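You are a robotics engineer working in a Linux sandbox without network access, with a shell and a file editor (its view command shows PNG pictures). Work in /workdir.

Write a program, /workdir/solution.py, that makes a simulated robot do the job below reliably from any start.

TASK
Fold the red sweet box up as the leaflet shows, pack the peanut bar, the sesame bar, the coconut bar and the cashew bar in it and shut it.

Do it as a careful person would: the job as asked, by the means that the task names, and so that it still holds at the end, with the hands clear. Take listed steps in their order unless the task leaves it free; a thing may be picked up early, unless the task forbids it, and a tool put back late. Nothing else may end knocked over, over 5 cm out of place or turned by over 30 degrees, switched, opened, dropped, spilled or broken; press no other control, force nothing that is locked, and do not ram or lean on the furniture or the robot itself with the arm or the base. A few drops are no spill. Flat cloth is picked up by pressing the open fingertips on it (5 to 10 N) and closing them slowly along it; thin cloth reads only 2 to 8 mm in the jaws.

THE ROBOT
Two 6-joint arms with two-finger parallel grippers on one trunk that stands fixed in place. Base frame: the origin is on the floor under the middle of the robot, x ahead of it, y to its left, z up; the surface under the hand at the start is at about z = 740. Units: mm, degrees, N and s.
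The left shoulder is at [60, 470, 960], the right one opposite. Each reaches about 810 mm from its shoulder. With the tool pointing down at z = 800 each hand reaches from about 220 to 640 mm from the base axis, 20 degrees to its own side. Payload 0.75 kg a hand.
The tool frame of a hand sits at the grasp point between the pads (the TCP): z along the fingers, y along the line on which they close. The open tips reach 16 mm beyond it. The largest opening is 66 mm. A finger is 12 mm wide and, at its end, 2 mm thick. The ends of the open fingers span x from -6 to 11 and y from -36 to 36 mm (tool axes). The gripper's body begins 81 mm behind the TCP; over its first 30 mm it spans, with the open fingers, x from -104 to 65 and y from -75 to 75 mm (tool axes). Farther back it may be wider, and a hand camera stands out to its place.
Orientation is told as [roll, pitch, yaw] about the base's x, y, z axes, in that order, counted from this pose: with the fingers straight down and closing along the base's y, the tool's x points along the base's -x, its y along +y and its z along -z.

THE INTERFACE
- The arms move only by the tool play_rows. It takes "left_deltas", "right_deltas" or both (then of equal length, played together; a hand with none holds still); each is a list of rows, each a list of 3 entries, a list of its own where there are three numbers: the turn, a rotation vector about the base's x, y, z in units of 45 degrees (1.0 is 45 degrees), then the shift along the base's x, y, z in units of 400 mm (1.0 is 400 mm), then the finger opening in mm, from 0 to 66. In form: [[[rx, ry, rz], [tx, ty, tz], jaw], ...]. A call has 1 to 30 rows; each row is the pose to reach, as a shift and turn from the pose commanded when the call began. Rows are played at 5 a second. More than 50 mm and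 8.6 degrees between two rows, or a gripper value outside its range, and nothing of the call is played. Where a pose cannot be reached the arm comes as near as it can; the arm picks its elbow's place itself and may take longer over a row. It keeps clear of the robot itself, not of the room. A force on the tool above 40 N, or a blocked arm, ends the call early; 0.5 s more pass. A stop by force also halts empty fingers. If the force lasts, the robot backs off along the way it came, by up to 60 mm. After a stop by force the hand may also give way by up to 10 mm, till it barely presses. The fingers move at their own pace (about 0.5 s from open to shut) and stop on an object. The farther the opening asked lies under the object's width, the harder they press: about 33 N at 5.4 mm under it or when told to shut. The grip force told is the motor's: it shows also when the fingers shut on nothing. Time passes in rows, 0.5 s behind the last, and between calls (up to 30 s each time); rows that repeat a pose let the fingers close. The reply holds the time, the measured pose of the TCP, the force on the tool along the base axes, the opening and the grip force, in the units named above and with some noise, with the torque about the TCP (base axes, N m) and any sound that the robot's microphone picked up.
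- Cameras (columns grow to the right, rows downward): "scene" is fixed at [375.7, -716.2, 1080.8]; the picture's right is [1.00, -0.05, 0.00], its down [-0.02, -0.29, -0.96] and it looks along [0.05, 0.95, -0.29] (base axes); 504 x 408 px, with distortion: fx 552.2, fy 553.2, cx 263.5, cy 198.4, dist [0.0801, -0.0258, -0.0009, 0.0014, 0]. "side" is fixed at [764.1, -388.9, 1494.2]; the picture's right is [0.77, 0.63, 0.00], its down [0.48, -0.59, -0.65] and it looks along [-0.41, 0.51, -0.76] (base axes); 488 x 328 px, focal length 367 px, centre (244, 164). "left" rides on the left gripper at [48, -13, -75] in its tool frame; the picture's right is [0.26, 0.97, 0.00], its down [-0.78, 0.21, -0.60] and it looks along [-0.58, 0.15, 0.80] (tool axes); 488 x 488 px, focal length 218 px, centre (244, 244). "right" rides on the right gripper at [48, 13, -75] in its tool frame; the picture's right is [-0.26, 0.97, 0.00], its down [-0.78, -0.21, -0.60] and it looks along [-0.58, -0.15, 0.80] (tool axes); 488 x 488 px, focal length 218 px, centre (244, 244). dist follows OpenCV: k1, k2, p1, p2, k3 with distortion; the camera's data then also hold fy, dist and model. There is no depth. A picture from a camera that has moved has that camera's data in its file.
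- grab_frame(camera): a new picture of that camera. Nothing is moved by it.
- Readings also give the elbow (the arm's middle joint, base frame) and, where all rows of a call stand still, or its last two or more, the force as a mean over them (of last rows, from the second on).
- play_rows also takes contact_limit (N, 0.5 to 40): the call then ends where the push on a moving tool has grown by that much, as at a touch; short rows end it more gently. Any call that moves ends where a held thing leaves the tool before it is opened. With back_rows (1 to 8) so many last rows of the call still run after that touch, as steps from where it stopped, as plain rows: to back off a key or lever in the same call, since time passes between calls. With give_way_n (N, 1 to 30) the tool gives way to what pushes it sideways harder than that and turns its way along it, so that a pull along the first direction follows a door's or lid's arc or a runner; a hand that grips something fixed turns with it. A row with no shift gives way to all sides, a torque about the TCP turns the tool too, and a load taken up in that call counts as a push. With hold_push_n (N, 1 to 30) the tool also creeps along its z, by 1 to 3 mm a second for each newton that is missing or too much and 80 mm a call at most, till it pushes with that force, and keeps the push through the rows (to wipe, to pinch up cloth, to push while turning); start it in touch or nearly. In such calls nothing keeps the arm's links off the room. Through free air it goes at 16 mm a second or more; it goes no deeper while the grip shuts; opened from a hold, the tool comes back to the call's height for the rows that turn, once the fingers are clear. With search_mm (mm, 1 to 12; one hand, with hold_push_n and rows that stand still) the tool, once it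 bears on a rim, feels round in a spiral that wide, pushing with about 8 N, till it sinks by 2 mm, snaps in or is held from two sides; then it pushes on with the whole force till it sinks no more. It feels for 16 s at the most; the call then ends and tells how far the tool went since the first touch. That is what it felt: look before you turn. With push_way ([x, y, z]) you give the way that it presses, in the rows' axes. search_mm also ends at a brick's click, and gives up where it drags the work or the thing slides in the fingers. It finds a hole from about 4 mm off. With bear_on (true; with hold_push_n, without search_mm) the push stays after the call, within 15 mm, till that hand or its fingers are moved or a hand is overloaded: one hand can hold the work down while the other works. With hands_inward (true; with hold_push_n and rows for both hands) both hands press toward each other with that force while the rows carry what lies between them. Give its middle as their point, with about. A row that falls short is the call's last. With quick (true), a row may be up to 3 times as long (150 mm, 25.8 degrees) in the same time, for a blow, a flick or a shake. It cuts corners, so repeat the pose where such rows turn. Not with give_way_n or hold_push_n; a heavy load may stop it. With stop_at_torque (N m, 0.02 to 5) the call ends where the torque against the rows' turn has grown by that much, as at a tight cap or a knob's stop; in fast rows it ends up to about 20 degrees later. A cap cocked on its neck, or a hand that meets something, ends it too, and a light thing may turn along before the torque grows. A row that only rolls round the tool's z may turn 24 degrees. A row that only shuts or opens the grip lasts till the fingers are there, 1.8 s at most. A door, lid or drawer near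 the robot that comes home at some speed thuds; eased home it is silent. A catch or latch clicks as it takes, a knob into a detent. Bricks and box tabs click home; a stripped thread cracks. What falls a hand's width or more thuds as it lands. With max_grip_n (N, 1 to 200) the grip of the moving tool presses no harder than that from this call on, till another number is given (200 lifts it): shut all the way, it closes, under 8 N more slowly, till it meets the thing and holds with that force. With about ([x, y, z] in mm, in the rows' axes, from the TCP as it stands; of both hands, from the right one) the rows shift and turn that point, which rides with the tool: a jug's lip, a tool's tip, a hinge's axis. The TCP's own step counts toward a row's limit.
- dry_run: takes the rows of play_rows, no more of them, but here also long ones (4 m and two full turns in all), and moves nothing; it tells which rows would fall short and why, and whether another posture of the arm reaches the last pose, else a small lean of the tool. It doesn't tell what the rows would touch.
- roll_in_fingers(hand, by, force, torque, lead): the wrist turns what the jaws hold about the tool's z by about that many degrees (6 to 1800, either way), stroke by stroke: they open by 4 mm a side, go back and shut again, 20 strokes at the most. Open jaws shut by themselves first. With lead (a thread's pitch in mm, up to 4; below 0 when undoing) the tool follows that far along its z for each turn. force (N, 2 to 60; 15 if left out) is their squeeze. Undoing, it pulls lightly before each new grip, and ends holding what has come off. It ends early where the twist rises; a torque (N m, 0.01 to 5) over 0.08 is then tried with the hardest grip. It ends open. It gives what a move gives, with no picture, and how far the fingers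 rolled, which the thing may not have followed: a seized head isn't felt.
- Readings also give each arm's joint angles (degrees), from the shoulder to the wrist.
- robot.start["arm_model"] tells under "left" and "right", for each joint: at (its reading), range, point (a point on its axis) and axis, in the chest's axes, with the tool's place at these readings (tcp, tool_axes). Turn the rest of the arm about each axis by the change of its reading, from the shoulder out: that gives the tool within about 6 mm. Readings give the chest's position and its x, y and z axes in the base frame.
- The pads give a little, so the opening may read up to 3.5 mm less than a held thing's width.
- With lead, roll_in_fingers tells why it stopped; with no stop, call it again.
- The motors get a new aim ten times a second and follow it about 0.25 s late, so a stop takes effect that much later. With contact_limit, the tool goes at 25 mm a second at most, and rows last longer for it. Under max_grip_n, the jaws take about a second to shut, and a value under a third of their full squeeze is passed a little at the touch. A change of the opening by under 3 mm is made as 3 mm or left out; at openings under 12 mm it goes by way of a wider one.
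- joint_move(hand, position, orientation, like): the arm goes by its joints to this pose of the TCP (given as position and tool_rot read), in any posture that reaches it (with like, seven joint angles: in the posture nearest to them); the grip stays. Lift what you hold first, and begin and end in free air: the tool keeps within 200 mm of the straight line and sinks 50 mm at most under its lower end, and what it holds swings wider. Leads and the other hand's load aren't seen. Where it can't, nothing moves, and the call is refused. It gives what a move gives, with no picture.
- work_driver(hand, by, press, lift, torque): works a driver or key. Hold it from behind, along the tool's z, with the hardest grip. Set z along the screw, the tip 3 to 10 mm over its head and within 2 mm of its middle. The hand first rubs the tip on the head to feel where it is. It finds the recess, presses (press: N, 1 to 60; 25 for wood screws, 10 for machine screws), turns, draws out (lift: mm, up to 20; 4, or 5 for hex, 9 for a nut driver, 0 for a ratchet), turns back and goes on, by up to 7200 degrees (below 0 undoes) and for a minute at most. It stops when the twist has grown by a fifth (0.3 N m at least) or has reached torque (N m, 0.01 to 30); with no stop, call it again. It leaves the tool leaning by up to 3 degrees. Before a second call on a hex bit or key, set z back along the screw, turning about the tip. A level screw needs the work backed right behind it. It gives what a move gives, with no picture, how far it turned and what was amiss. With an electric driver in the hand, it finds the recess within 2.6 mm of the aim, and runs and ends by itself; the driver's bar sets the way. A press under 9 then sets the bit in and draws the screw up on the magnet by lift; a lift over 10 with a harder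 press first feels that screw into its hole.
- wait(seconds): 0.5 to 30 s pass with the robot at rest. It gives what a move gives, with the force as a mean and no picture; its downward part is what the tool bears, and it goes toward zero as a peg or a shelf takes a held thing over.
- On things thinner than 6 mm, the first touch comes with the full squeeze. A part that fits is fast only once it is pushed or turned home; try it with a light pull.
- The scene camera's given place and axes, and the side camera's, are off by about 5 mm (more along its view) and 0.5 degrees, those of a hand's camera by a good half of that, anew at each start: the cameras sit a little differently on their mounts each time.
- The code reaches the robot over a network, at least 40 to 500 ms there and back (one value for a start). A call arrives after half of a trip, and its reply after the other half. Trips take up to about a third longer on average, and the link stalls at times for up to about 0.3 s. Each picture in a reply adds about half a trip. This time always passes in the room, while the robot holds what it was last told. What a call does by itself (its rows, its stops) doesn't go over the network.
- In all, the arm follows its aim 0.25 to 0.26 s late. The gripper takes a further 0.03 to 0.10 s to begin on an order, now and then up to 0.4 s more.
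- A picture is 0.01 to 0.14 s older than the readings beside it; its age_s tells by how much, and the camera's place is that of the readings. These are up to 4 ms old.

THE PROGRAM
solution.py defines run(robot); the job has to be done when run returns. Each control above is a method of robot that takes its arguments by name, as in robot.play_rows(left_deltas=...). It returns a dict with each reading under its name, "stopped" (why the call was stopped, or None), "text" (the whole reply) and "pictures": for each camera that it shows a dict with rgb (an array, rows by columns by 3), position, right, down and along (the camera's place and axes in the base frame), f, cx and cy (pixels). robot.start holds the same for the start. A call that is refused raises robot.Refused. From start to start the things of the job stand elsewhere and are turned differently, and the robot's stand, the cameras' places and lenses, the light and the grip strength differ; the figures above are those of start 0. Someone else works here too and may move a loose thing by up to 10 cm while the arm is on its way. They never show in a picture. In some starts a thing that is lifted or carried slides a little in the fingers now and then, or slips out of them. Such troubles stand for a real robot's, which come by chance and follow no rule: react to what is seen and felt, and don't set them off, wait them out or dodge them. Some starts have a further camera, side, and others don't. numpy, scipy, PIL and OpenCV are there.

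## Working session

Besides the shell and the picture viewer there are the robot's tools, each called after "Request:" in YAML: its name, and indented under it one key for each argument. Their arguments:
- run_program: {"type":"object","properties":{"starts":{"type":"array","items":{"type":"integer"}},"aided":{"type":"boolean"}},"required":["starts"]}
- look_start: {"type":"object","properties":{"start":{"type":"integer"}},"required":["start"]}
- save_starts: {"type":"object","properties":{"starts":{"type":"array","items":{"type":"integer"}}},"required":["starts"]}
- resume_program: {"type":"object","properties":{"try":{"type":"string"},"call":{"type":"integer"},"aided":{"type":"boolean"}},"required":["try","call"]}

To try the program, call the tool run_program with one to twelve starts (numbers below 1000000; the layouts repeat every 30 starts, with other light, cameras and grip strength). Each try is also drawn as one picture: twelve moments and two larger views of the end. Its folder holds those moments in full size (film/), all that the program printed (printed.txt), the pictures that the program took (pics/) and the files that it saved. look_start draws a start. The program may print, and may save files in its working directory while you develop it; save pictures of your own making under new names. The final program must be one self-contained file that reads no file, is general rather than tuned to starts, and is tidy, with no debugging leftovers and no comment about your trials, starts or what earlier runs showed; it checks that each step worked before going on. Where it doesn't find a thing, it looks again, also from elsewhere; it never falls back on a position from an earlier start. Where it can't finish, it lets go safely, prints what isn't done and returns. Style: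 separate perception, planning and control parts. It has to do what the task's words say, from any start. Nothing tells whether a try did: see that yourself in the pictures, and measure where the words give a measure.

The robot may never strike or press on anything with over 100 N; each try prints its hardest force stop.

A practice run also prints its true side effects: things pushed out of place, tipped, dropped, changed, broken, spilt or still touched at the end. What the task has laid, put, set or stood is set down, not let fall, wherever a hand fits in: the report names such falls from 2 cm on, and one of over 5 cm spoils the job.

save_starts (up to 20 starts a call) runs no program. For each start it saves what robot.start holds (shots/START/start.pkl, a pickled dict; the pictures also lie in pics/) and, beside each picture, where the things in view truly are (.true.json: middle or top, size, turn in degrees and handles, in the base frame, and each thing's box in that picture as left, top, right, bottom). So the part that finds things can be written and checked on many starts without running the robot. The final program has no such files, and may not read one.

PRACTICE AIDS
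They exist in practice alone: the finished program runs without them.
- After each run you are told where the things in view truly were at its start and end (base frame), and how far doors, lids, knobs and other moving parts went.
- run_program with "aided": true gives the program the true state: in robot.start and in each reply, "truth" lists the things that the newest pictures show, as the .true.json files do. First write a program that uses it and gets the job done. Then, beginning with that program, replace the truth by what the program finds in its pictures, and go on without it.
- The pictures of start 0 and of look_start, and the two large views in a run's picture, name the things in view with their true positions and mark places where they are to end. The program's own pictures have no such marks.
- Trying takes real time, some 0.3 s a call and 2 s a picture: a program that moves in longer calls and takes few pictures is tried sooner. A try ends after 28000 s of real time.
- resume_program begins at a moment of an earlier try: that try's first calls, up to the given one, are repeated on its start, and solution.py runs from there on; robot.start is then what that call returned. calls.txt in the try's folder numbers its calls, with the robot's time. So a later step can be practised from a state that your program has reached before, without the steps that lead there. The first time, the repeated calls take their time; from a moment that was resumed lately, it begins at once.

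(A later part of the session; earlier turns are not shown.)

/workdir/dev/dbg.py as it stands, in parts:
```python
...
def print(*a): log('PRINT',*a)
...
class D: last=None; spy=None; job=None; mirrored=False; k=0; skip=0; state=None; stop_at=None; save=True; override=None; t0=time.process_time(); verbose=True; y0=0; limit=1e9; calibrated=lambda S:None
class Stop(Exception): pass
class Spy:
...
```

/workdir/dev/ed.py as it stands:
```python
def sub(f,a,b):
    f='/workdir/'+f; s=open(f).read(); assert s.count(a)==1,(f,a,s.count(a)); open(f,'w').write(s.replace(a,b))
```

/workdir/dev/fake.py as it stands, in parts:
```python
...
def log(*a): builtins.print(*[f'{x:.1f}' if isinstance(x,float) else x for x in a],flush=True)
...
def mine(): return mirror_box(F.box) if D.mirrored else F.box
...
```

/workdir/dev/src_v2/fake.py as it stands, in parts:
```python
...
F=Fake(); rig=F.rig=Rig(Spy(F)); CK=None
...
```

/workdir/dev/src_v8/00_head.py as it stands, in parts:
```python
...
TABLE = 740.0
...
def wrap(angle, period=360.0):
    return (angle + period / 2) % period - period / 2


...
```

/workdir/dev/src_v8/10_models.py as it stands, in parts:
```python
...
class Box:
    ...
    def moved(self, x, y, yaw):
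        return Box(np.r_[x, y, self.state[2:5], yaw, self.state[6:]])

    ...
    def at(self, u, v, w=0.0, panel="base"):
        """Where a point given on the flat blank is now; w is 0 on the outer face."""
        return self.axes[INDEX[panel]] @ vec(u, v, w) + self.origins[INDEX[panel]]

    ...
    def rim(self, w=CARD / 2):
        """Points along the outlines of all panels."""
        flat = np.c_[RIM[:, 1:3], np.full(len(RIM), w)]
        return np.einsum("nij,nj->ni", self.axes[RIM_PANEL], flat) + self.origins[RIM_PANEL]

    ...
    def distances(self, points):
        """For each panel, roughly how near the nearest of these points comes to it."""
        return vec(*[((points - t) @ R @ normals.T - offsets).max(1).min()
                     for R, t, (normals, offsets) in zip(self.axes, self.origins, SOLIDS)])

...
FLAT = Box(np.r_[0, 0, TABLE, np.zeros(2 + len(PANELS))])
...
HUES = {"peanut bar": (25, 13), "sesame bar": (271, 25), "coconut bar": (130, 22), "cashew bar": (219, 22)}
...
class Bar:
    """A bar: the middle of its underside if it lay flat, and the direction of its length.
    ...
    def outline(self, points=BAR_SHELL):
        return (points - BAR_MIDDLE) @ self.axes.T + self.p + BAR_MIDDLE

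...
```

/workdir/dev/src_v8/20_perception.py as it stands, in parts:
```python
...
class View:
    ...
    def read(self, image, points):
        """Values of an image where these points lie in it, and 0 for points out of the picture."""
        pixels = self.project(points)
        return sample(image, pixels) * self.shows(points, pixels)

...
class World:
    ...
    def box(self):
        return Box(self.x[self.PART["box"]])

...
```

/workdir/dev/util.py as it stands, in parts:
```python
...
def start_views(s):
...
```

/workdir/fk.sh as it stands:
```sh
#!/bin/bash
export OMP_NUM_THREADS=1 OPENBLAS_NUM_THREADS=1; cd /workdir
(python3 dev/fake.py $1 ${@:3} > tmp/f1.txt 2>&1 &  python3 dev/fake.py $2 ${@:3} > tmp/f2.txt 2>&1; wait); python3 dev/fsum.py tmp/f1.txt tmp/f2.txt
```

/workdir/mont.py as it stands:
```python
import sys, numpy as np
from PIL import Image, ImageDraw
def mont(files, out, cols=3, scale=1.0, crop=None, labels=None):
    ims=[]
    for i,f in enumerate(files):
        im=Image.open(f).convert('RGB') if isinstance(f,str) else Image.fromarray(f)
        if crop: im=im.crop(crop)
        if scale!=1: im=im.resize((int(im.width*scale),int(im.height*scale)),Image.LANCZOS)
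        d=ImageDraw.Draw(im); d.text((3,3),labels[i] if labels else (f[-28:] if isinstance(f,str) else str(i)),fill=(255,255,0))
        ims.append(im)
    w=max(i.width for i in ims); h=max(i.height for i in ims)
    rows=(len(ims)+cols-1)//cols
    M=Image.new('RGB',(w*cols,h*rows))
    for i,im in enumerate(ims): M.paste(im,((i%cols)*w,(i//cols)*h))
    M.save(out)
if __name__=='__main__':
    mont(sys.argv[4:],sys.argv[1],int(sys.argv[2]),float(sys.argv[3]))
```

View /workdir/runs/063_start70/film.png

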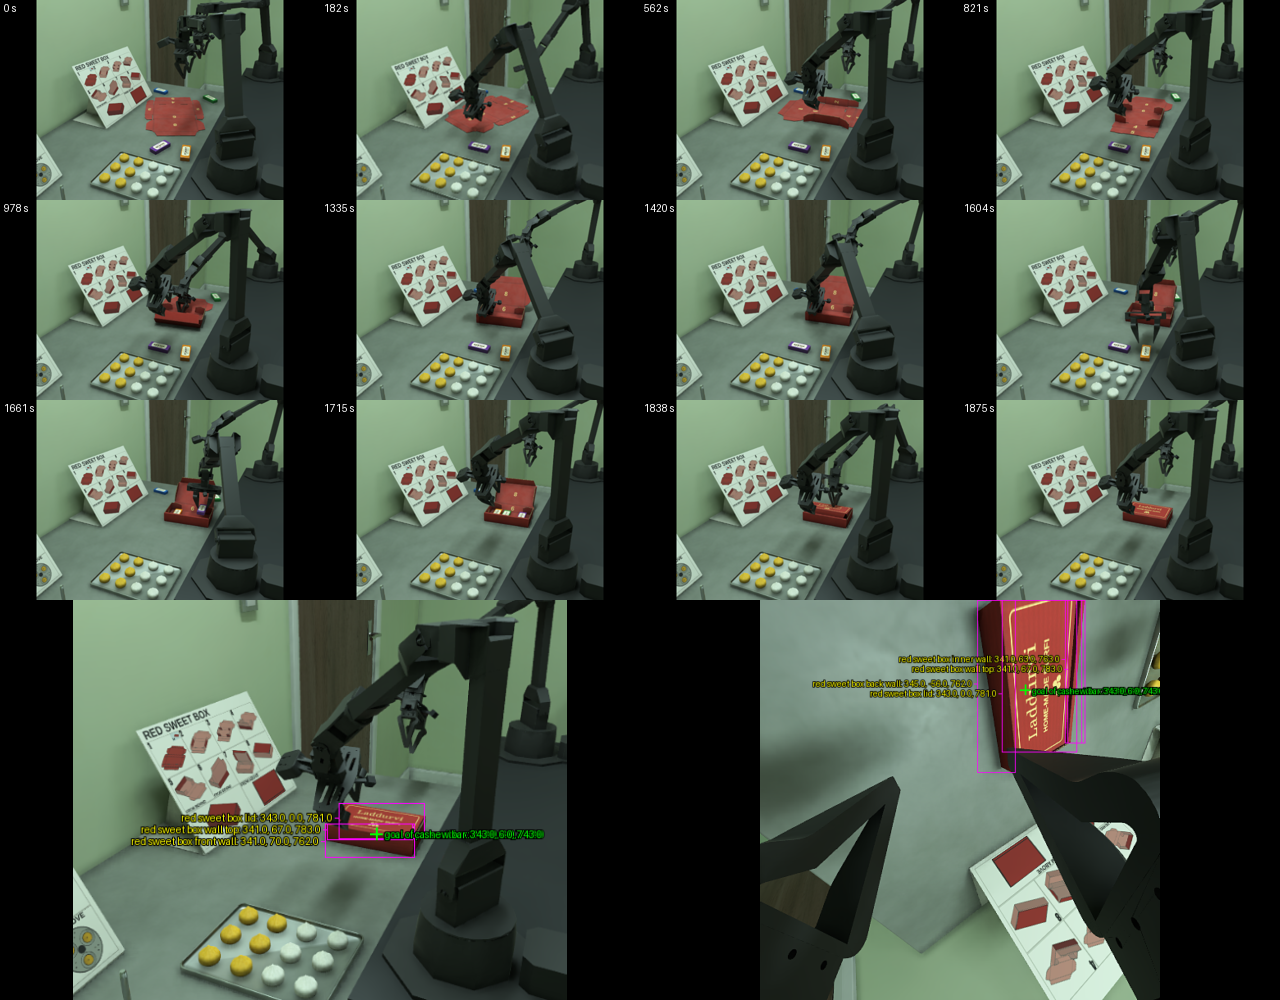

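```bash
cd /workdir && cat lg.sh; sed -n '/=== 17/,/=== 18/p' runs/063_start46/out.txt | grep -v follow | sed 's/front:.* box(/box(/' | cut -c1-200; echo; sed -n '/=== 17/,/=== 18/p' runs/063_start50/out.txt | grep -v follow | sed 's/front:.* box(/box(/' | cut -c1-200; echo; sed -n '/=== 18/,$p' runs/063_start48/out.txt | sed 's/front:[0-9/!]* top:[0-9/!]* inner:[0-9/!]* //; s/ ls:.* box(/ box(/' | cut -c1-200
```

```text
#!/bin/bash
# lg.sh run [from-pattern] [to-pattern] : compact log
f=$(ls -d /workdir/runs/$1* | head -1)/out.txt
sed -n "/${2:-.}/,/${3:-^END}/p" $f | sed -E "s/ (${DROP:-lbe|rbe|ls|rs}):[-0-9\/!]+//g; s/ (pean|sesa|coco|cash)![^ ]*//g; s/\[ +/[/g; s/  +/ /g" | cut -c1-${W:-190} | head -${N:-70}
=== 17 pack n=582 t=1155 cpu=55
582 >> move_bar peanut bar
PRINT Trouble in move_bar: the peanut bar is not where it was
596 look m393  box(335,-8,-82)/(336,-4,-82) pean!193mm,-87deg,tilt0 pean?
609 survey {'pean': (385, -269, 740, 123), 'sesa': (481, -294, 740, -3), 'coco': (263, 225, 740, 0), 'cash': (482, 216, 740, 149)}
609 >> move_bar peanut bar
PRINT Trouble in move_bar: the right hand finds no free way to [396.  -1. 797.]
627 look m516  box(334,-9,-82)/(336,-4,-82)
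640 survey {'pean': (385, -269, 740, 123), 'sesa': (481, -294, 740, -3), 'coco': (263, 225, 740, 0), 'cash': (482, 216, 740, 150)}
640 >> move_bar peanut bar
662 look m416  box(333,-9,-82)/(336,-4,-82)
662 >> move_bar sesame bar
683 look m404  box(334,-8,-82)/(335,-4,-82)
683 >> move_bar coconut bar
705 look m417  box(334,-8,-82)/(335,-4,-82)
705 >> move_bar cashew bar
728 look m422  box(334,-9,-82)/(335,-4,-82)
=== 18 shut_lid  n=728 t=1394 cpu=72

=== 17 pack n=579 t=1237 cpu=49
579 >> move_bar peanut bar
599 look m413  box(342,-3,-82)/(340,-3,-82)
599 >> move_bar sesame bar
619 look m416  box(342,-4,-82)/(339,-3,-82)
619 >> move_bar coconut bar
639 look m408  box(341,-3,-82)/(339,-3,-82)
639 >> move_bar cashew bar
  !slip 646
PRINT Trouble in move_bar: the cashew bar slipped from the fingers
651 look m370  box(341,-3,-82)/(339,-3,-82) coco?
664 survey {'pean': (404, 5, 742, -80), 'sesa': (281, -16, 743, -82), 'coco': (361, -1, 740, -82), 'cash': (494, -284, 741, 47)}
   fallen cash [ 494 -284  750] y47 p0 r0 / [ 494 -285  748] y-132 t0
664 >> move_bar cashew bar
   667 hover right open 52.0 cash [ 495 -284  750] y48 p0 r0 / [ 494 -285  748] y-132 t0
684 look m393  box(342,-2,-82)/(339,-3,-82)
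=== 18 shut_lid  n=684 t=1428 cpu=66

=== 18 shut_lid  n=599 t=1405 cpu=58
599 >> shut_lid 0
    607 follow  r[ 36 -17  82] e[-4 -3  3] p[-3  0  0] f[0 1 6] g66 back:91 lid:33 box(335,1,-82)
    608 drive1  r[ 28 -17  69] e[ 1 -2 -1] p[-2  0 -2] f[ 5 -2 -3] g54 back:91 lid:52 flap:61 box(335,1,-82)
    609 dwell  r[ 28 -16  70] e[ 0 -1  0] p[-2  0 -2] f[ 2  0 -3] g54 back:91 lid:51 flap:61 box(335,1,-82)
614 look m343  back:74/91! lid:68/48! flap:58/61 box(338,2,-82)/(335,4,-82) pean!7mm,1deg,tilt0 sesa!6mm,1deg,tilt0 coco!7mm,1deg,tilt0 pean? sesa? coco?
    620 drive4  l[-45   0  90] e[ 0  0 -1] p[0 0 0] f[1 0 2] g0 r[ 23 -15  71] e[-3 -1  3] p[ 0  0 -7] f[-1  2  0] g54 back:84 lid:63 flap:86 lfe:90 lbe:89 rbe:89 rw:99 box(335,6,-82)
    621 drive1  l[-43   1  79] e[0 2 0] p[2 0 0] f[-11  -5   6] g0 r[ 25 -16  64] e[ 1 -1 -1] p[ 0  0 -8] f[ 3 -2  0] g54 back:83 lid:71 flap:93 lfe:90 lbe:89 rbe:89 rw:98 box(336,3,-82)
    625 drive4  l[-46   2  66] e[-1  2 -1] p[3 0 2] f[-2  0  3] g0 r[ 24 -16  57] e[ 2 -1 -4] p[-1  0 -1] f[ 6 -2  3] g53 back:85 lid:79 flap:79 lfe:90 lbe:89 rbe:89 rw:98 box(337,-1,-83)
    629 drive4  l[-47   6  63] e[0 6 8] p[  9   0 -15] f[1 3 0] g0 r[ 24 -12  57] e[4 3 1] p[-8  0 -3] f[1 2 3] g52 back:85 lid:79 flap:74 lfe:90 lbe:89 rfe:90 rbe:89 box(341,-2,-83)
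    633 drive4  l[-47   6  62] e[ 2  6 14] p[  8   0 -15] f[0 0 8] g0 r[ 24 -12  56] e[5 3 4] p[-14   0 -10] f[11 -2 12] g51 back:85 lid:80 flap:72 lfe:90 rfe:90 rbe:89 rw:98 box(341,-2,-83)
639 look m274  back:88/88 lid:81/80 flap:92/61! box(342,-3,-84)/(340,-2,-83) pean? sesa? coco? cash?
    641 follow  r[43  0 72] e[16 14  2] p[0 0 0] f[0 1 4] g55 top:88 back:76 lid:59 flap:61 box(340,-2,-83)
648 look m501  back:54/52 lid:46/47 flap:62/61 box(342,-4,-84)/(340,-2,-83) pean?
657 look+ m719  back:53/52 lid:47/47 flap:62/61 box(342,-4,-84)/(340,-2,-83)
657 >> shut_lid 1
    665 follow  r[ 37 -19  80] e[-4 -4  2] p[-3  0  0] f[0 2 3] g66 back:73 lid:62 flap:61 box(340,-2,-83)
    666 drive1  r[ 26 -17  68] e[-1 -3 -2] p[-2  0 -2] f[ 1  0 -4] g54 back:84 lid:64 flap:61 box(340,-2,-83)
    667 dwell  r[ 26 -17  69] e[-1 -2 -1] p[-2  0 -2] f[ 0  0 -4] g54 back:85 lid:63 flap:61 box(340,-2,-83)
672 look m338  back:80/85 lid:67/61 flap:52/61! box(342,-3,-83)/(340,-1,-83) pean? sesa? coco? cash?
    677 drive1  l[-44  -1  92] e[ 0 -1  0] p[4 0 0] f[-8 -3  4] g0 r[ 25 -16  69] e[-1 -1  1] p[-3  0 -1] f[ 4 -2 -3] g54 back:82 lid:66 flap:77 lfe:90 lbe:89 rbe:89 rw:98 box(340,-0,-83)
    678 drive1  l[-41   0  80] e[0 0 1] p[5 0 0] f[-12  -3   6] g0 r[ 23 -16  66] e[-1 -1  1] p[-5  0 -2] f[ 5  0 -3] g54 back:83 lid:70 flap:103 lfe:90 lbe:89 rbe:89 rw:98 box(340,-0,-83)
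    682 drive4  l[-44  -2  66] e[-1 -2 -2] p[6 0 2] f[-3  2  1] g0 r[ 20 -15  61] e[-2 -1  0] p[-2  0 -3] f[ 6 -5  7] g54 back:84 lid:75 flap:109 lfe:90 rfe:90 rbe:89 rw:98 box(340,-0,-83)
    683 drive1  l[-45   0  58] e[ 0 -1  2] p[6 0 3] f[-6  0  3] g0 r[ 19 -15  57] e[-1  0  1] p[-1  0 -2] f[  9 -10   7] g53 back:85 lid:79 flap:109 lfe:90 rfe:90 rbe:89 rw:97 box(341,-2,-84)
    685 drive2  l[-46  -1  49] e[ 2 -1  1] p[6 0 1] f[-2  1  4] g0 r[ 18 -15  53] e[-1  0  1] p[ 0  0 -3] f[ 5 -5  8] g52 back:86 lid:83 flap:109 lfe:90 lbe:89 rfe:90 rbe:89 box(341,-2,-84)
691 look m303  back:87/86 lid:84/85 flap:92/91 box(344,-4,-84)/(341,-2,-84) pean? sesa? coco? cash?
    697 drive1  l[-42   0  53] e[ 0  0 -1] p[0 0 0] f[0 0 4] g0 r[ 16 -16  48] e[-2 -1  0] p[-1  0 -1] f[ 8 -8  3] g51 back:86 lid:89 flap:89 lfe:90 lbe:89 rfe:90 rbe:89 box(341,-2,-84)
    698 drive1  l[-43   0  47] e[-1  0 -1] p[0 0 0] f[-1  0  4] g0 r[ 17 -15  46] e[ 1  0 -1] p[0 0 0] f[ 8 -7  2] g51 back:87 lid:92 flap:87 lfe:90 lbe:89 rfe:90 rbe:89 box(341,-2,-84)
    699 drive1  l[-43   0  43] e[-2  0  0] p[0 0 0] f[-3 -1  6] g0 r[ 15 -15  44] e[ 0  0 -1] p[0 0 0] f[ 6 -6  2] g51 back:87 lid:94 flap:85 lfe:90 lbe:89 rfe:90 rbe:89 box(341,-2,-84)
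    700 dwell  l[-43   0  42] e[-2  0 -1] p[0 0 0] f[-1  0  4] g0 r[ 14 -15  44] e[-1  0 -1] p[0 0 0] f[ 4 -3  2] g52 back:87 lid:94 flap:85 lfe:90 lbe:89 rfe:90 rbe:89 box(342,-2,-84)
710 look m632  back:88/87 lid:89/95! flap:54/85! box(343,-2,-84)/(341,-2,-84) pean? sesa? coco? cash?
PRINT The box is folded, packed and shut.
END n=710 t=1628 cpu=72
```

```bash
cd /workdir && cat dev/fake.py dev/fsum.py; awk 'length>120 {print FILENAME": "FNR": "length}' src/*.py
```

```text
"""python3 dev/fake.py starts [render] [v] [stop=k]: the whole program on a kinematic stand-in"""
exec(open('/workdir/dev/util.py').read())
import builtins
exec(compile(open('/workdir/dev/dbg.py').read(),'dbg','exec')); exec(open('/workdir/dev/render.py').read())
def log(*a): builtins.print(*[f'{x:.1f}' if isinstance(x,float) else x for x in a],flush=True)
CK=None; D.save=False; D.verbose=False; RENDER='render' in sys.argv
for a in sys.argv:
    if a.startswith('stop='): D.stop_at=int(a[5:])
Arm.give=lambda *a:2*np.eye(3); Arm.WEIGHT=0; Arm.FRICTION=np.zeros(6); Arm.STIFFNESS=np.ones(6)*1e9; Arm.learn=lambda *a:None
def mirror_box(b):
    s=b.state.copy(); s[[1,3,5]]*=-1
    return Box(s).folded({swap(n):b[n] for n in list(PANELS)[1:]})
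def mirror_bar(b): return Bar(*FLIP*b.p,-b.yaw)
class Fake:
    class Refused(Exception): pass
    def __init__(s,n):
        d,s.ch,_,T=start_views(n); s.d=d; s.rows=0; s.t=0; s.pics=0; rng=np.random.default_rng(n); b=T['red sweet box']
        s.W=World(s.ch)
        if RENDER: s.W.x[:42]=rng.normal(size=42)*np.sqrt(np.diag(s.W.cov))[:42]*float(os.environ.get("ERR",1))
        s.box=FLAT.moved(b['centre'][0]-3,b['centre'][1],wrap(b['yaw']+90)); s.bars={k:Bar(*T[k]['centre'][:2],TABLE,T[k]['yaw']) for k in HUES}
        s.y0=s.box.p[1]; s.q={h:c.at.copy() for h,c in s.ch.items()}; s.cmd={h:c.pose(c.at) for h,c in s.ch.items()}; s.gap={h:66. for h in HANDS}; s.held={}
        s.start={**d,**s.reply()}
        s.start['pictures']={c:s.picture(c) for c in ('scene',*HANDS)} if RENDER else d['pictures']
    def reply(s):
        r=dict(stopped=None,text='time_s',time_s=s.t,pictures={})
        for h in HANDS:
            p,R=s.ch[h].pose(s.q[h]); r.update({h+'_position':list(p),h+'_tool_rot':list(Rotation.from_matrix(R@DOWNWARD.T).as_euler('xyz',degrees=True)),h+'_force':[0,0,0],h+'_torque':[0,0,0],h+'_joint angles':list(np.insert(s.q[h],2,0)),h+'_finger_gap':s.gap[h],h+'_gripper_force':0})
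        r['truth']=[dict(name=n,now=s.box[n]) for n in list(PANELS)[1:]]+[dict(name='red sweet box',centre=s.box.p,yaw=s.box.yaw-90)]+[dict(name=n,centre=b.p,yaw=b.yaw) for n,b in s.bars.items()]
        return r
    def picture(s,c):
        s.pics+=1; told=hand_pic(c,*s.ch[c].pose(s.q[c])) if c in HANDS else s.d['pictures'][c]
        if not RENDER: return dict(told,rgb=np.zeros((16,16,3),np.uint8))
        v=View(c,told); v.q=s.q.get(c); s.W.place(v)
        parts=[p for h in HANDS for p in s.W.parts(h,s.q[h],s.gap[h])[:2 if h==c else None]]
        return dict(told,rgb=render(dict(told,position=v.eye,right=v.R[:,0],down=v.R[:,1],along=v.R[:,2]),s.box,s.bars,parts)['rgb'])
    def grab_frame(s,camera): s.t+=.4; return dict(s.reply(),pictures={camera:s.picture(camera)})
    def wait(s,seconds): s.t+=seconds; return s.reply()
    def play_rows(s,max_grip_n=None,**a):
        n={len(v) for v in a.values()}; assert len(n)==1 and 0<max(n)<=30,n; s.rows+=max(n); s.t+=max(n)/5+.9; json.dumps(a)
        for h in HANDS:
            p0,R0=pp,Rp=s.cmd[h]
            for r,t,j in a.get(h+'_deltas',[]):
                p,R=p0+400*vec(*t),turn(45*vec(*r))@R0; s.q[h],miss=s.ch[h].solve(p,R,s.q[h]); assert 0<=j<=66,j; assert miss<4,miss
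                assert np.linalg.norm(p-pp)<49.5 and np.linalg.norm(turn_of(R@Rp.T))<8.55
                pp,Rp=s.cmd[h]=p,R; P,A=s.W.tool(h,s.q[h])
                if h not in s.held and j<BAR[1]<s.gap[h]:
                    for k,b in s.bars.items():
                        if np.linalg.norm(P+A@TIP-b.p-7*UP)<14: s.held[h]=k,(b.p-P)@A,A.T@b.R
                if h in s.held:
                    k,o,M=s.held[h]; M=A@M; b=s.bars[k]=Bar(*P+A@o,np.arctan2(M[1,0],M[0,0])/DEG); s.high=max(getattr(s,'high',0),b.p[2]-TABLE)
                    if j>BAR[1]+3: del s.held[h]; log('   laid',k,b.p,round(b.yaw),'in box',s.box.local(b.p),'HIGH',round(s.high)); s.high=0; b.p[2]=TABLE+CARD*(abs(s.box.local(b.p)[:2])<(60,100)).all()
                s.gap[h]=33 if h in s.held else j
        return s.reply()
def mine(): return mirror_box(F.box) if D.mirrored else F.box
def set_mine(b): F.box=mirror_box(b) if D.mirrored else b
def my_bars(): return {n:mirror_bar(b) if D.mirrored else Bar(*b.p,b.yaw) for n,b in F.bars.items()}
@around(Moves,'suppose')
def _(go,S,angles): go(); set_mine(mine().folded({n:a+(np.random.normal()*1.5 if RENDER and a<80 else 0) for n,a in angles.items()}))
@around(World,'assume')
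def _(go,W,box,names=(),shift=5):
    go()
    if traceback.extract_stack(limit=4)[-3].name in('drag','carry'): set_mine(mine().moved(*box.state[[0,1,5]]))
@around(Rig,'_play')
def _(go,rig,rows,free,options): check_rows(rig,rows,free); return go()
def calibrated(S):
    out=[]
    for h in HANDS:
        H=OTHER[h] if D.mirrored else h; f=FLIP if D.mirrored else 1
        for P in (Pose(S.box.at(0,0,0),leaning(40,SIGN[h]*90)),Pose(S.box.at(0,SIGN[h]*100,20),leaning(0,0,90))):
            q=posture(S.world,h,P)
            if q is not None: p,R=F.W.tool(H,q); out.append(np.round(mine().local(f*(p+R@TIP))-S.box.local(P.at),1))
    log('  tip errors',*out)
D.calibrated=calibrated
if not RENDER:
    def oracle(W,*a,**k): W.x[W.PART['box']]=mine().state; D.matches=99; return 99
    World.update=World.absorb=oracle
    def displaced(*a): return None
    def search_place(b,v): return b
    World.align=lambda *a:None
    def find_blank(views): return [mine() if D.job else F.box]
    def find_bar(box,views,name,near=None,least=0): b=my_bars()[name]; return b.facing((near or b).yaw)
    def bare_table(views,P,middle):
        END={0:275,1:275,3:275,4:325,5:325,6:227,7:275,8:275,9:227,10:380,11:275,12:325,13:325,14:375,15:325,16:275,17:430,18:275,19:227,20:380,21:275,22:430,23:325,24:227,25:325,26:325,27:325,28:227,29:325,2:380}
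        NEAR={17:258,5:231,6:225,7:220,11:222,12:225,13:225}; y=P[...,1]*(-1 if D.mirrored else 1)
        b=mine(); ok=(y>-END[n%30])&(y<750-END[n%30])&(P[...,0]>NEAR.get(n%30,208))&(P[...,0]<600)
        return ok&(cKDTree(np.vstack([b.rim(),patch(-140,240,-85,85)@b.R.T+b.p]+[x.outline() for x in my_bars().values()])).query(P)[0]>9)
    if 'v' not in sys.argv: compare=lambda *a:None
for n in map(int,sys.argv[1].split(',')):
    log('######## start',n); D.k=0; D.job=None; D.mirrored=False; D.t0=time.process_time(); F=Fake(n); run(F); log('rows',F.rows,'pictures',F.pics)
import re,sys,collections
t=''.join(open(f).read() for f in sys.argv[1:]); W=collections.defaultdict(list)
for part in t.split('######## start ')[1:]:
    n=part.split()[0]; st=''
    for l in part.split('\n'):
        if '>>' in l: st=l.split('>> ')[1].split()[0]
        m=re.match(r"\s+\? call \d+ (\[.*?\])(.*)",l)
        if m:
            for h,d in re.findall(r"(left|right) (\{.*?\})",m[2]):
                for k,v in eval(d).items(): W[(st,eval(m[1])[-1],h,k)].append((v,n))
    print(n,'p',part.count('>> park'),'drags',part.count('>> drag'),'carry',part.count('>> carry'),re.findall(r'END.*',part),list(dict.fromkeys(l[6:90] for l in part.split('\n') if l.startswith('PRINT') and 'folded, packed' not in l))[:2],part.count('Traceback')*'TRACEBACK')
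for k,v in sorted(W.items()): print(k,len({n for _,n in v}),'starts; worst',sorted(set(v))[:3])
src/10_models.py: 167: 121
src/20_perception.py: 235: 126
src/20_perception.py: 576: 121
src/40_planning.py: 81: 123
src/40_planning.py: 147: 122
src/40_planning.py: 252: 122
src/50_skills.py: 150: 122
src/60_folds.py: 9: 123
src/60_folds.py: 24: 124
src/60_folds.py: 58: 127
src/60_folds.py: 133: 122
src/60_folds.py: 183: 129
src/60_folds.py: 242: 129
src/60_folds.py: 252: 126
src/60_folds.py: 255: 133
src/60_folds.py: 262: 126
src/60_folds.py: 264: 134
src/60_folds.py: 298: 121
src/60_folds.py: 304: 127
src/60_folds.py: 311: 125
src/60_folds.py: 317: 127
src/60_folds.py: 318: 128
src/60_folds.py: 343: 122
src/60_folds.py: 347: 125
src/70_job.py: 87: 124
src/70_job.py: 210: 122
```

```bash
cd /workdir && python3 - <<'E'
exec(open('dev/util.py').read())
for n in range(30):
    d,ch,_,T=start_views(n); b=T['red sweet box']; sc=d['pictures']['scene']
    print(n,'box',np.int32(b['centre'][:2]),int(wrap(b['yaw']+90)),' '.join(f"{k[:3]}({T[k]['centre'][0]:.0f},{T[k]['centre'][1]-b['centre'][1]:.0f},z{T[k]['centre'][2]-740:.0f})" for k in HUES if k in T),'cam',np.int32(sc['position']),'side' in d['pictures'])
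E
```

```text
0 box [389 110] 20 pea(467,185,z10) ses(582,290,z8) coc(348,-265,z8) cas(483,-289,z8) cam [ 375 -716 1080] True
1 box [365  93] -11 pea(340,263,z8) ses(462,232,z8) coc(343,-252,z8) cas(431,-272,z8) cam [ 103  781 1202] True
2 box [380 -21] -1 pea(338,274,z8) ses(489,230,z8) coc(281,-242,z8) cas(376,-266,z8) cam [ 112  774 1091] True
3 box [359  85] -2 pea(429,220,z8) ses(528,243,z8) coc(351,-197,z8) cas(455,-271,z8) cam [ 151 -699 1028] True
4 box [355  31] 38 pea(275,193,z8) ses(330,331,z8) coc(242,-221,z8) cas(519,-278,z8) cam [ 141  836 1264] True
5 box [342  26] -28 pea(287,214,z8) ses(533,198,z8) coc(378,-311,z8) cas(479,-225,z8) cam [  -9 1043 1165] True
6 box [346  89] -28 pea(360,310,z8) ses(237,275,z8) coc(307,-256,z8) cas(420,-198,z11) cam [  59  937 1072] True
7 box [363 121] -19 pea(457,248,z8) ses(279,186,z8) coc(277,-313,z8) cas(454,-209,z8) cam [ 208  887 1162] True
8 box [413  86] -67 pea(277,288,z8) ses(458,264,z8) coc(417,-308,z8) cas(270,-205,z8) cam [ 115 -721 1087] True
9 box [366 148] -37 pea(487,234,z8) ses(329,270,z8) coc(301,-228,z8) cas(527,-264,z8) cam [ 257 -675 1082] True
10 box [439 -52] 114 pea(255,338,z8) ses(358,342,z8) coc(302,-186,z8) cas(592,-179,z8) cam [ 117 -781 1092] True
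11 box [350  56] -22 pea(228,369,z8) ses(326,302,z8) coc(252,-232,z8) cas(499,-237,z8) cam [ 102 -659 1179] True
12 box [353  50] -16 pea(467,219,z8) ses(563,200,z8) coc(259,-221,z8) cas(601,-274,z8) cam [ 106 -732 1211] True
13 box [322  28] -29 pea(273,244,z8) ses(438,226,z8) coc(405,-271,z8) cas(490,-244,z8) cam [   17 -1017  1320] True
14 box [292 -32] 8 pea(351,248,z8) ses(505,239,z8) coc(395,-301,z8) cas(296,-195,z8) cam [ 121  692 1158] True
15 box [316  74] 12 pea(336,275,z8) ses(290,156,z10) coc(233,-279,z8) cas(518,-297,z8) cam [ 116 -740 1206] True
16 box [354 118] -27 pea(350,236,z8) ses(484,173,z8) coc(344,-331,z8) cas(346,-248,z8) cam [ 230 1201 1167] True
17 box [400 -85] 24 pea(541,204,z11) ses(338,255,z8) coc(338,-216,z8) cas(452,-257,z8) cam [ 418 -905 1194] True
18 box [378  71] -15 pea(356,179,z10) ses(327,265,z8) coc(567,-252,z8) cas(423,-321,z8) cam [  88  835 1170] True
19 box [346  94] -13 pea(307,272,z8) ses(524,293,z8) coc(266,-260,z8) cas(385,-247,z8) cam [ 120  866 1112] True
20 box [349 -66] -1 pea(324,216,z8) ses(482,209,z8) coc(248,-233,z8) cas(486,-201,z8) cam [ 156  676 1128] True
21 box [370 122] -6 pea(362,245,z8) ses(544,195,z8) coc(533,-259,z8) cas(328,-268,z8) cam [ 251 -695 1138] True
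22 box [367 -60] 16 pea(573,199,z8) ses(425,267,z8) coc(319,-319,z8) cas(394,-219,z8) cam [ 141 -844 1107] True
23 box [305   6] -31 pea(573,293,z8) ses(274,280,z8) coc(321,-267,z8) cas(513,-176,z11) cam [ 192 -765 1252] True
24 box [308 132] -34 pea(291,188,z10) ses(498,267,z8) coc(528,-218,z8) cas(359,-223,z10) cam [ 295 -677 1052] True
25 box [351  44] -16 pea(271,264,z8) ses(324,183,z8) coc(281,-305,z8) cas(391,-245,z8) cam [  59 -697 1180] True
26 box [320  53] -17 pea(361,209,z8) ses(473,298,z8) coc(241,-288,z8) cas(370,-277,z8) cam [ 156 -708 1192] True
27 box [351 -10] 7 pea(474,276,z8) ses(295,324,z8) coc(263,-203,z8) cas(411,-230,z8) cam [ 179  838 1177] True
28 box [345 121] 5 pea(269,212,z8) ses(532,197,z8) coc(284,-225,z8) cas(482,-233,z8) cam [ 254  845 1195] True
29 box [348   6] -7 pea(595,324,z8) ses(360,313,z8) coc(364,-202,z8) cas(492,-266,z8) cam [ 238 -787 1139] True
```

```bash
cd /workdir && python3 - <<'E'
exec(open('dev/ed.py').read())
f='dev/fake.py'
sub(f,"        s.y0=s.box.p[1];","""        s.end=None
        if n>=1000:
            while True:
                yaw=rng.uniform(-45,45) if n<2000 else rng.uniform(45,315); s.box=FLAT.moved(0,0,yaw); c=s.box.at(51,0); x,y=rng.uniform(345,440),rng.uniform(-90,140)
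                s.box=FLAT.moved(x-c[0],y-c[1],yaw); r=s.box.rim()
                if r[:,0].min()>150 and r[:,0].max()<625: break
            s.end=375-y+rng.uniform(-45,45); s.bars={}
            for k,side in zip(HUES,(1,1,-1,-1)):
                while True:
                    b=Bar(rng.uniform(228,600),y+side*rng.uniform(190,335),TABLE,rng.uniform(-180,180)); o=b.outline()
                    if o[:,1].min()>-s.end+3 and o[:,1].max()<747-s.end and s.box.distances(o).min()>-1 and cKDTree(r).query(o)[0].min()>2 and all(cKDTree(x.outline()).query(o)[0].min()>25 for x in s.bars.values()): break
                s.bars[k]=b
            log('LAYOUT',np.int32(s.box.p[:2]),round(wrap(yaw)),[tuple(np.int32([*b.p[:2],b.yaw]).tolist()) for b in s.bars.values()],round(s.end))
        s.y0=s.box.p[1];""")
sub(f,"d,s.ch,_,T=start_views(n);","d,s.ch,_,T=start_views(n%30 if n>=1000 else n);")
sub(f,"b=mine(); ok=(y>-END[n%30])&(y<750-END[n%30])","b=mine(); e=F.end or END[n%30]; ok=(y>-e)&(y<750-e)")
sub('dev/dbg.py','class Stop(Exception)','class Stop(BaseException)')
E
timeout 570 ./fk.sh $(seq -s, 1000 1015) $(seq -s, 2000 2011) | cut -c1-230
```

```text
1000 p 1 drags 1 carry 2 ['END n=589 t=1285 cpu=23'] [] 
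1001 p 2 drags 1 carry 2 ['END n=607 t=1323 cpu=26'] [] 
1002 p 0 drags 1 carry 2 ['END n=571 t=1262 cpu=21'] [] 
1003 p 3 drags 1 carry 2 ['END n=626 t=1356 cpu=25'] [] 
1004 p 1 drags 1 carry 2 ['END n=590 t=1289 cpu=22'] [] 
1005 p 1 drags 1 carry 2 ['END n=590 t=1293 cpu=23'] [] 
1006 p 1 drags 1 carry 2 ['END n=589 t=1280 cpu=22'] [] 
1007 p 2 drags 1 carry 2 ['END n=608 t=1326 cpu=24'] [] 
1008 p 2 drags 1 carry 2 ['END n=608 t=1327 cpu=23'] [] 
1009 p 1 drags 1 carry 2 ['END n=589 t=1292 cpu=22'] [] 
1010 p 3 drags 1 carry 2 ['END n=625 t=1348 cpu=26'] [] 
1011 p 2 drags 1 carry 2 ['END n=607 t=1320 cpu=23'] [] 
1012 p 2 drags 1 carry 2 ['END n=608 t=1321 cpu=23'] [] 
1013 p 2 drags 1 carry 2 ['END n=607 t=1314 cpu=23'] [] 
1014 p 2 drags 1 carry 2 ['END n=609 t=1323 cpu=23'] [] 
1015 p 2 drags 1 carry 2 ['END n=608 t=1329 cpu=23'] [] 
2000 p 3 drags 4 carry 2 ['END n=674 t=1424 cpu=26'] [] 
2001 p 3 drags 1 carry 2 ['END n=625 t=1343 cpu=25'] [] 
2002 p 3 drags 2 carry 2 ['END n=643 t=1384 cpu=27'] [] 
2003 p 1 drags 2 carry 2 ['END n=607 t=1321 cpu=22'] [] 
2004 p 2 drags 3 carry 2 ['END n=642 t=1381 cpu=25'] [] 
2005 p 1 drags 3 carry 2 ['END n=625 t=1356 cpu=24'] [] 
2006 p 2 drags 2 carry 2 ['END n=624 t=1348 cpu=25'] [] 
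2007 p 3 drags 3 carry 2 ['END n=658 t=1409 cpu=26'] [] 
2008 p 2 drags 2 carry 2 ['END n=625 t=1355 cpu=25'] [] 
2009 p 3 drags 3 carry 2 ['END n=659 t=1410 cpu=27'] [] 
2010 p 3 drags 3 carry 2 ['END n=658 t=1398 cpu=25'] [] 
2011 p 2 drags 3 carry 2 ['END n=642 t=1381 cpu=25'] [] 
('lock_front', 'approach', 'left', 'hand') 28 starts; worst [(-2, '1000'), (-2, '1001'), (-2, '1002')]
('lock_front', 'leave', 'left', 'hand') 28 starts; worst [(-13, '1000'), (-13, '1001'), (-13, '1002')]
('move_bar', 'lay_down', 'left', 'bar') 20 starts; worst [(-4, '1001'), (-4, '1002'), (-4, '1003')]
('move_bar', 'lay_down', 'right', 'bar') 8 starts; worst [(-4, '1006'), (-4, '1008'), (-4, '1009')]
('move_bar', 'move_bar', 'left', 'bar') 28 starts; worst [(-4, '1000'), (-4, '1001'), (-4, '1002')]
('move_bar', 'move_bar', 'right', 'bar') 28 starts; worst [(-4, '1000'), (-4, '1001'), (-4, '1002')]
('move_bar', 'move_bar', 'right', 'leaflet') 1 starts; worst [(-1, '2008')]
('park', 'move_bar', 'left', 'bar') 24 starts; worst [(-4, '1001'), (-4, '1003'), (-4, '1004')]
('park', 'move_bar', 'right', 'bar') 14 starts; worst [(-4, '1000'), (-4, '1003'), (-4, '1008')]
```

```bash
cd /workdir && export OMP_NUM_THREADS=1 OPENBLAS_NUM_THREADS=1; (nohup python3 dev/fake.py $(seq -s, 1016 1065) > tmp/g1.txt 2>&1 &) ; (nohup python3 dev/fake.py $(seq -s, 1066 1095),$(seq -s, 2012 2031) > tmp/g2.txt 2>&1 &); sleep 3; awk 'length>120 {print FILENAME":"FNR":"$0}' src/10* src/20* src/40* src/50* ; sed -n 232,240p src/20_perception.py; sed -n 573,578p src/20_perception.py
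```

```text
src/10_models.py:167:FINGER = shell((TIP_Z, -2.3, 7.9, 0, 2.4), (-25, -21, 19, 3.3, 19), (-48, -31, 28, 5, 25), (-81, -24, 20, 6, 27), step=5)
src/20_perception.py:235:            trials = [box.moved(*box.state[[0, 1, 5]] + step * way) for axis in np.diag([1, 1, 0.4]) for way in (axis, -axis)]
src/20_perception.py:576:        stiffness = np.diag(np.r_[np.zeros(n), np.tile(1 / np.square(jitter * vec(.4, .4, .4, .1, .1, .1)), len(views))])
src/40_planning.py:81:            checked = way + [p.toward(top, share) for p, top in ((start, way[0]), (end, way[-1])) for share in (0.3, 0.65)]
src/40_planning.py:147:            Station((376, 25, -83), (10, 10, 5), sides, (-140, 240, -85, 85), (-210, -148, -25, 60), (251, 305, -65, -5)),
src/40_planning.py:252:    far = {hand: max(np.linalg.norm((end.p - world.chains[hand].points[1])[:2]) for end in (bar, goal)) for hand in HANDS}
src/50_skills.py:150:            views = self.overhead(430, 230) + self.overhead(300, 230) + self.overhead(280, 110) + [self.rig.view("scene")]
    best = agreement(box, views)
    for step in (32, 16, 8, 4):
        for _ in range(8):
            trials = [box.moved(*box.state[[0, 1, 5]] + step * way) for axis in np.diag([1, 1, 0.4]) for way in (axis, -axis)]
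            scores = [agreement(trial, views) for trial in trials]
            if max(scores) < best + 40 * step:
                break
            box, best = trials[np.argmax(scores)], max(scores)
    return box
    def absorb(self, views, reaches=(8, 5, 3, 3), fingers=False, jitter=1.0):
        """Refine all unknowns by these views; returns the number of good edge matches."""
        n, prior = len(self.x), np.r_[self.x, np.zeros(6 * len(views))]
        stiffness = np.diag(np.r_[np.zeros(n), np.tile(1 / np.square(jitter * vec(.4, .4, .4, .1, .1, .1)), len(views))])
        stiffness[:n, :n] = np.linalg.inv(self.cov)
        state = prior.copy()
```

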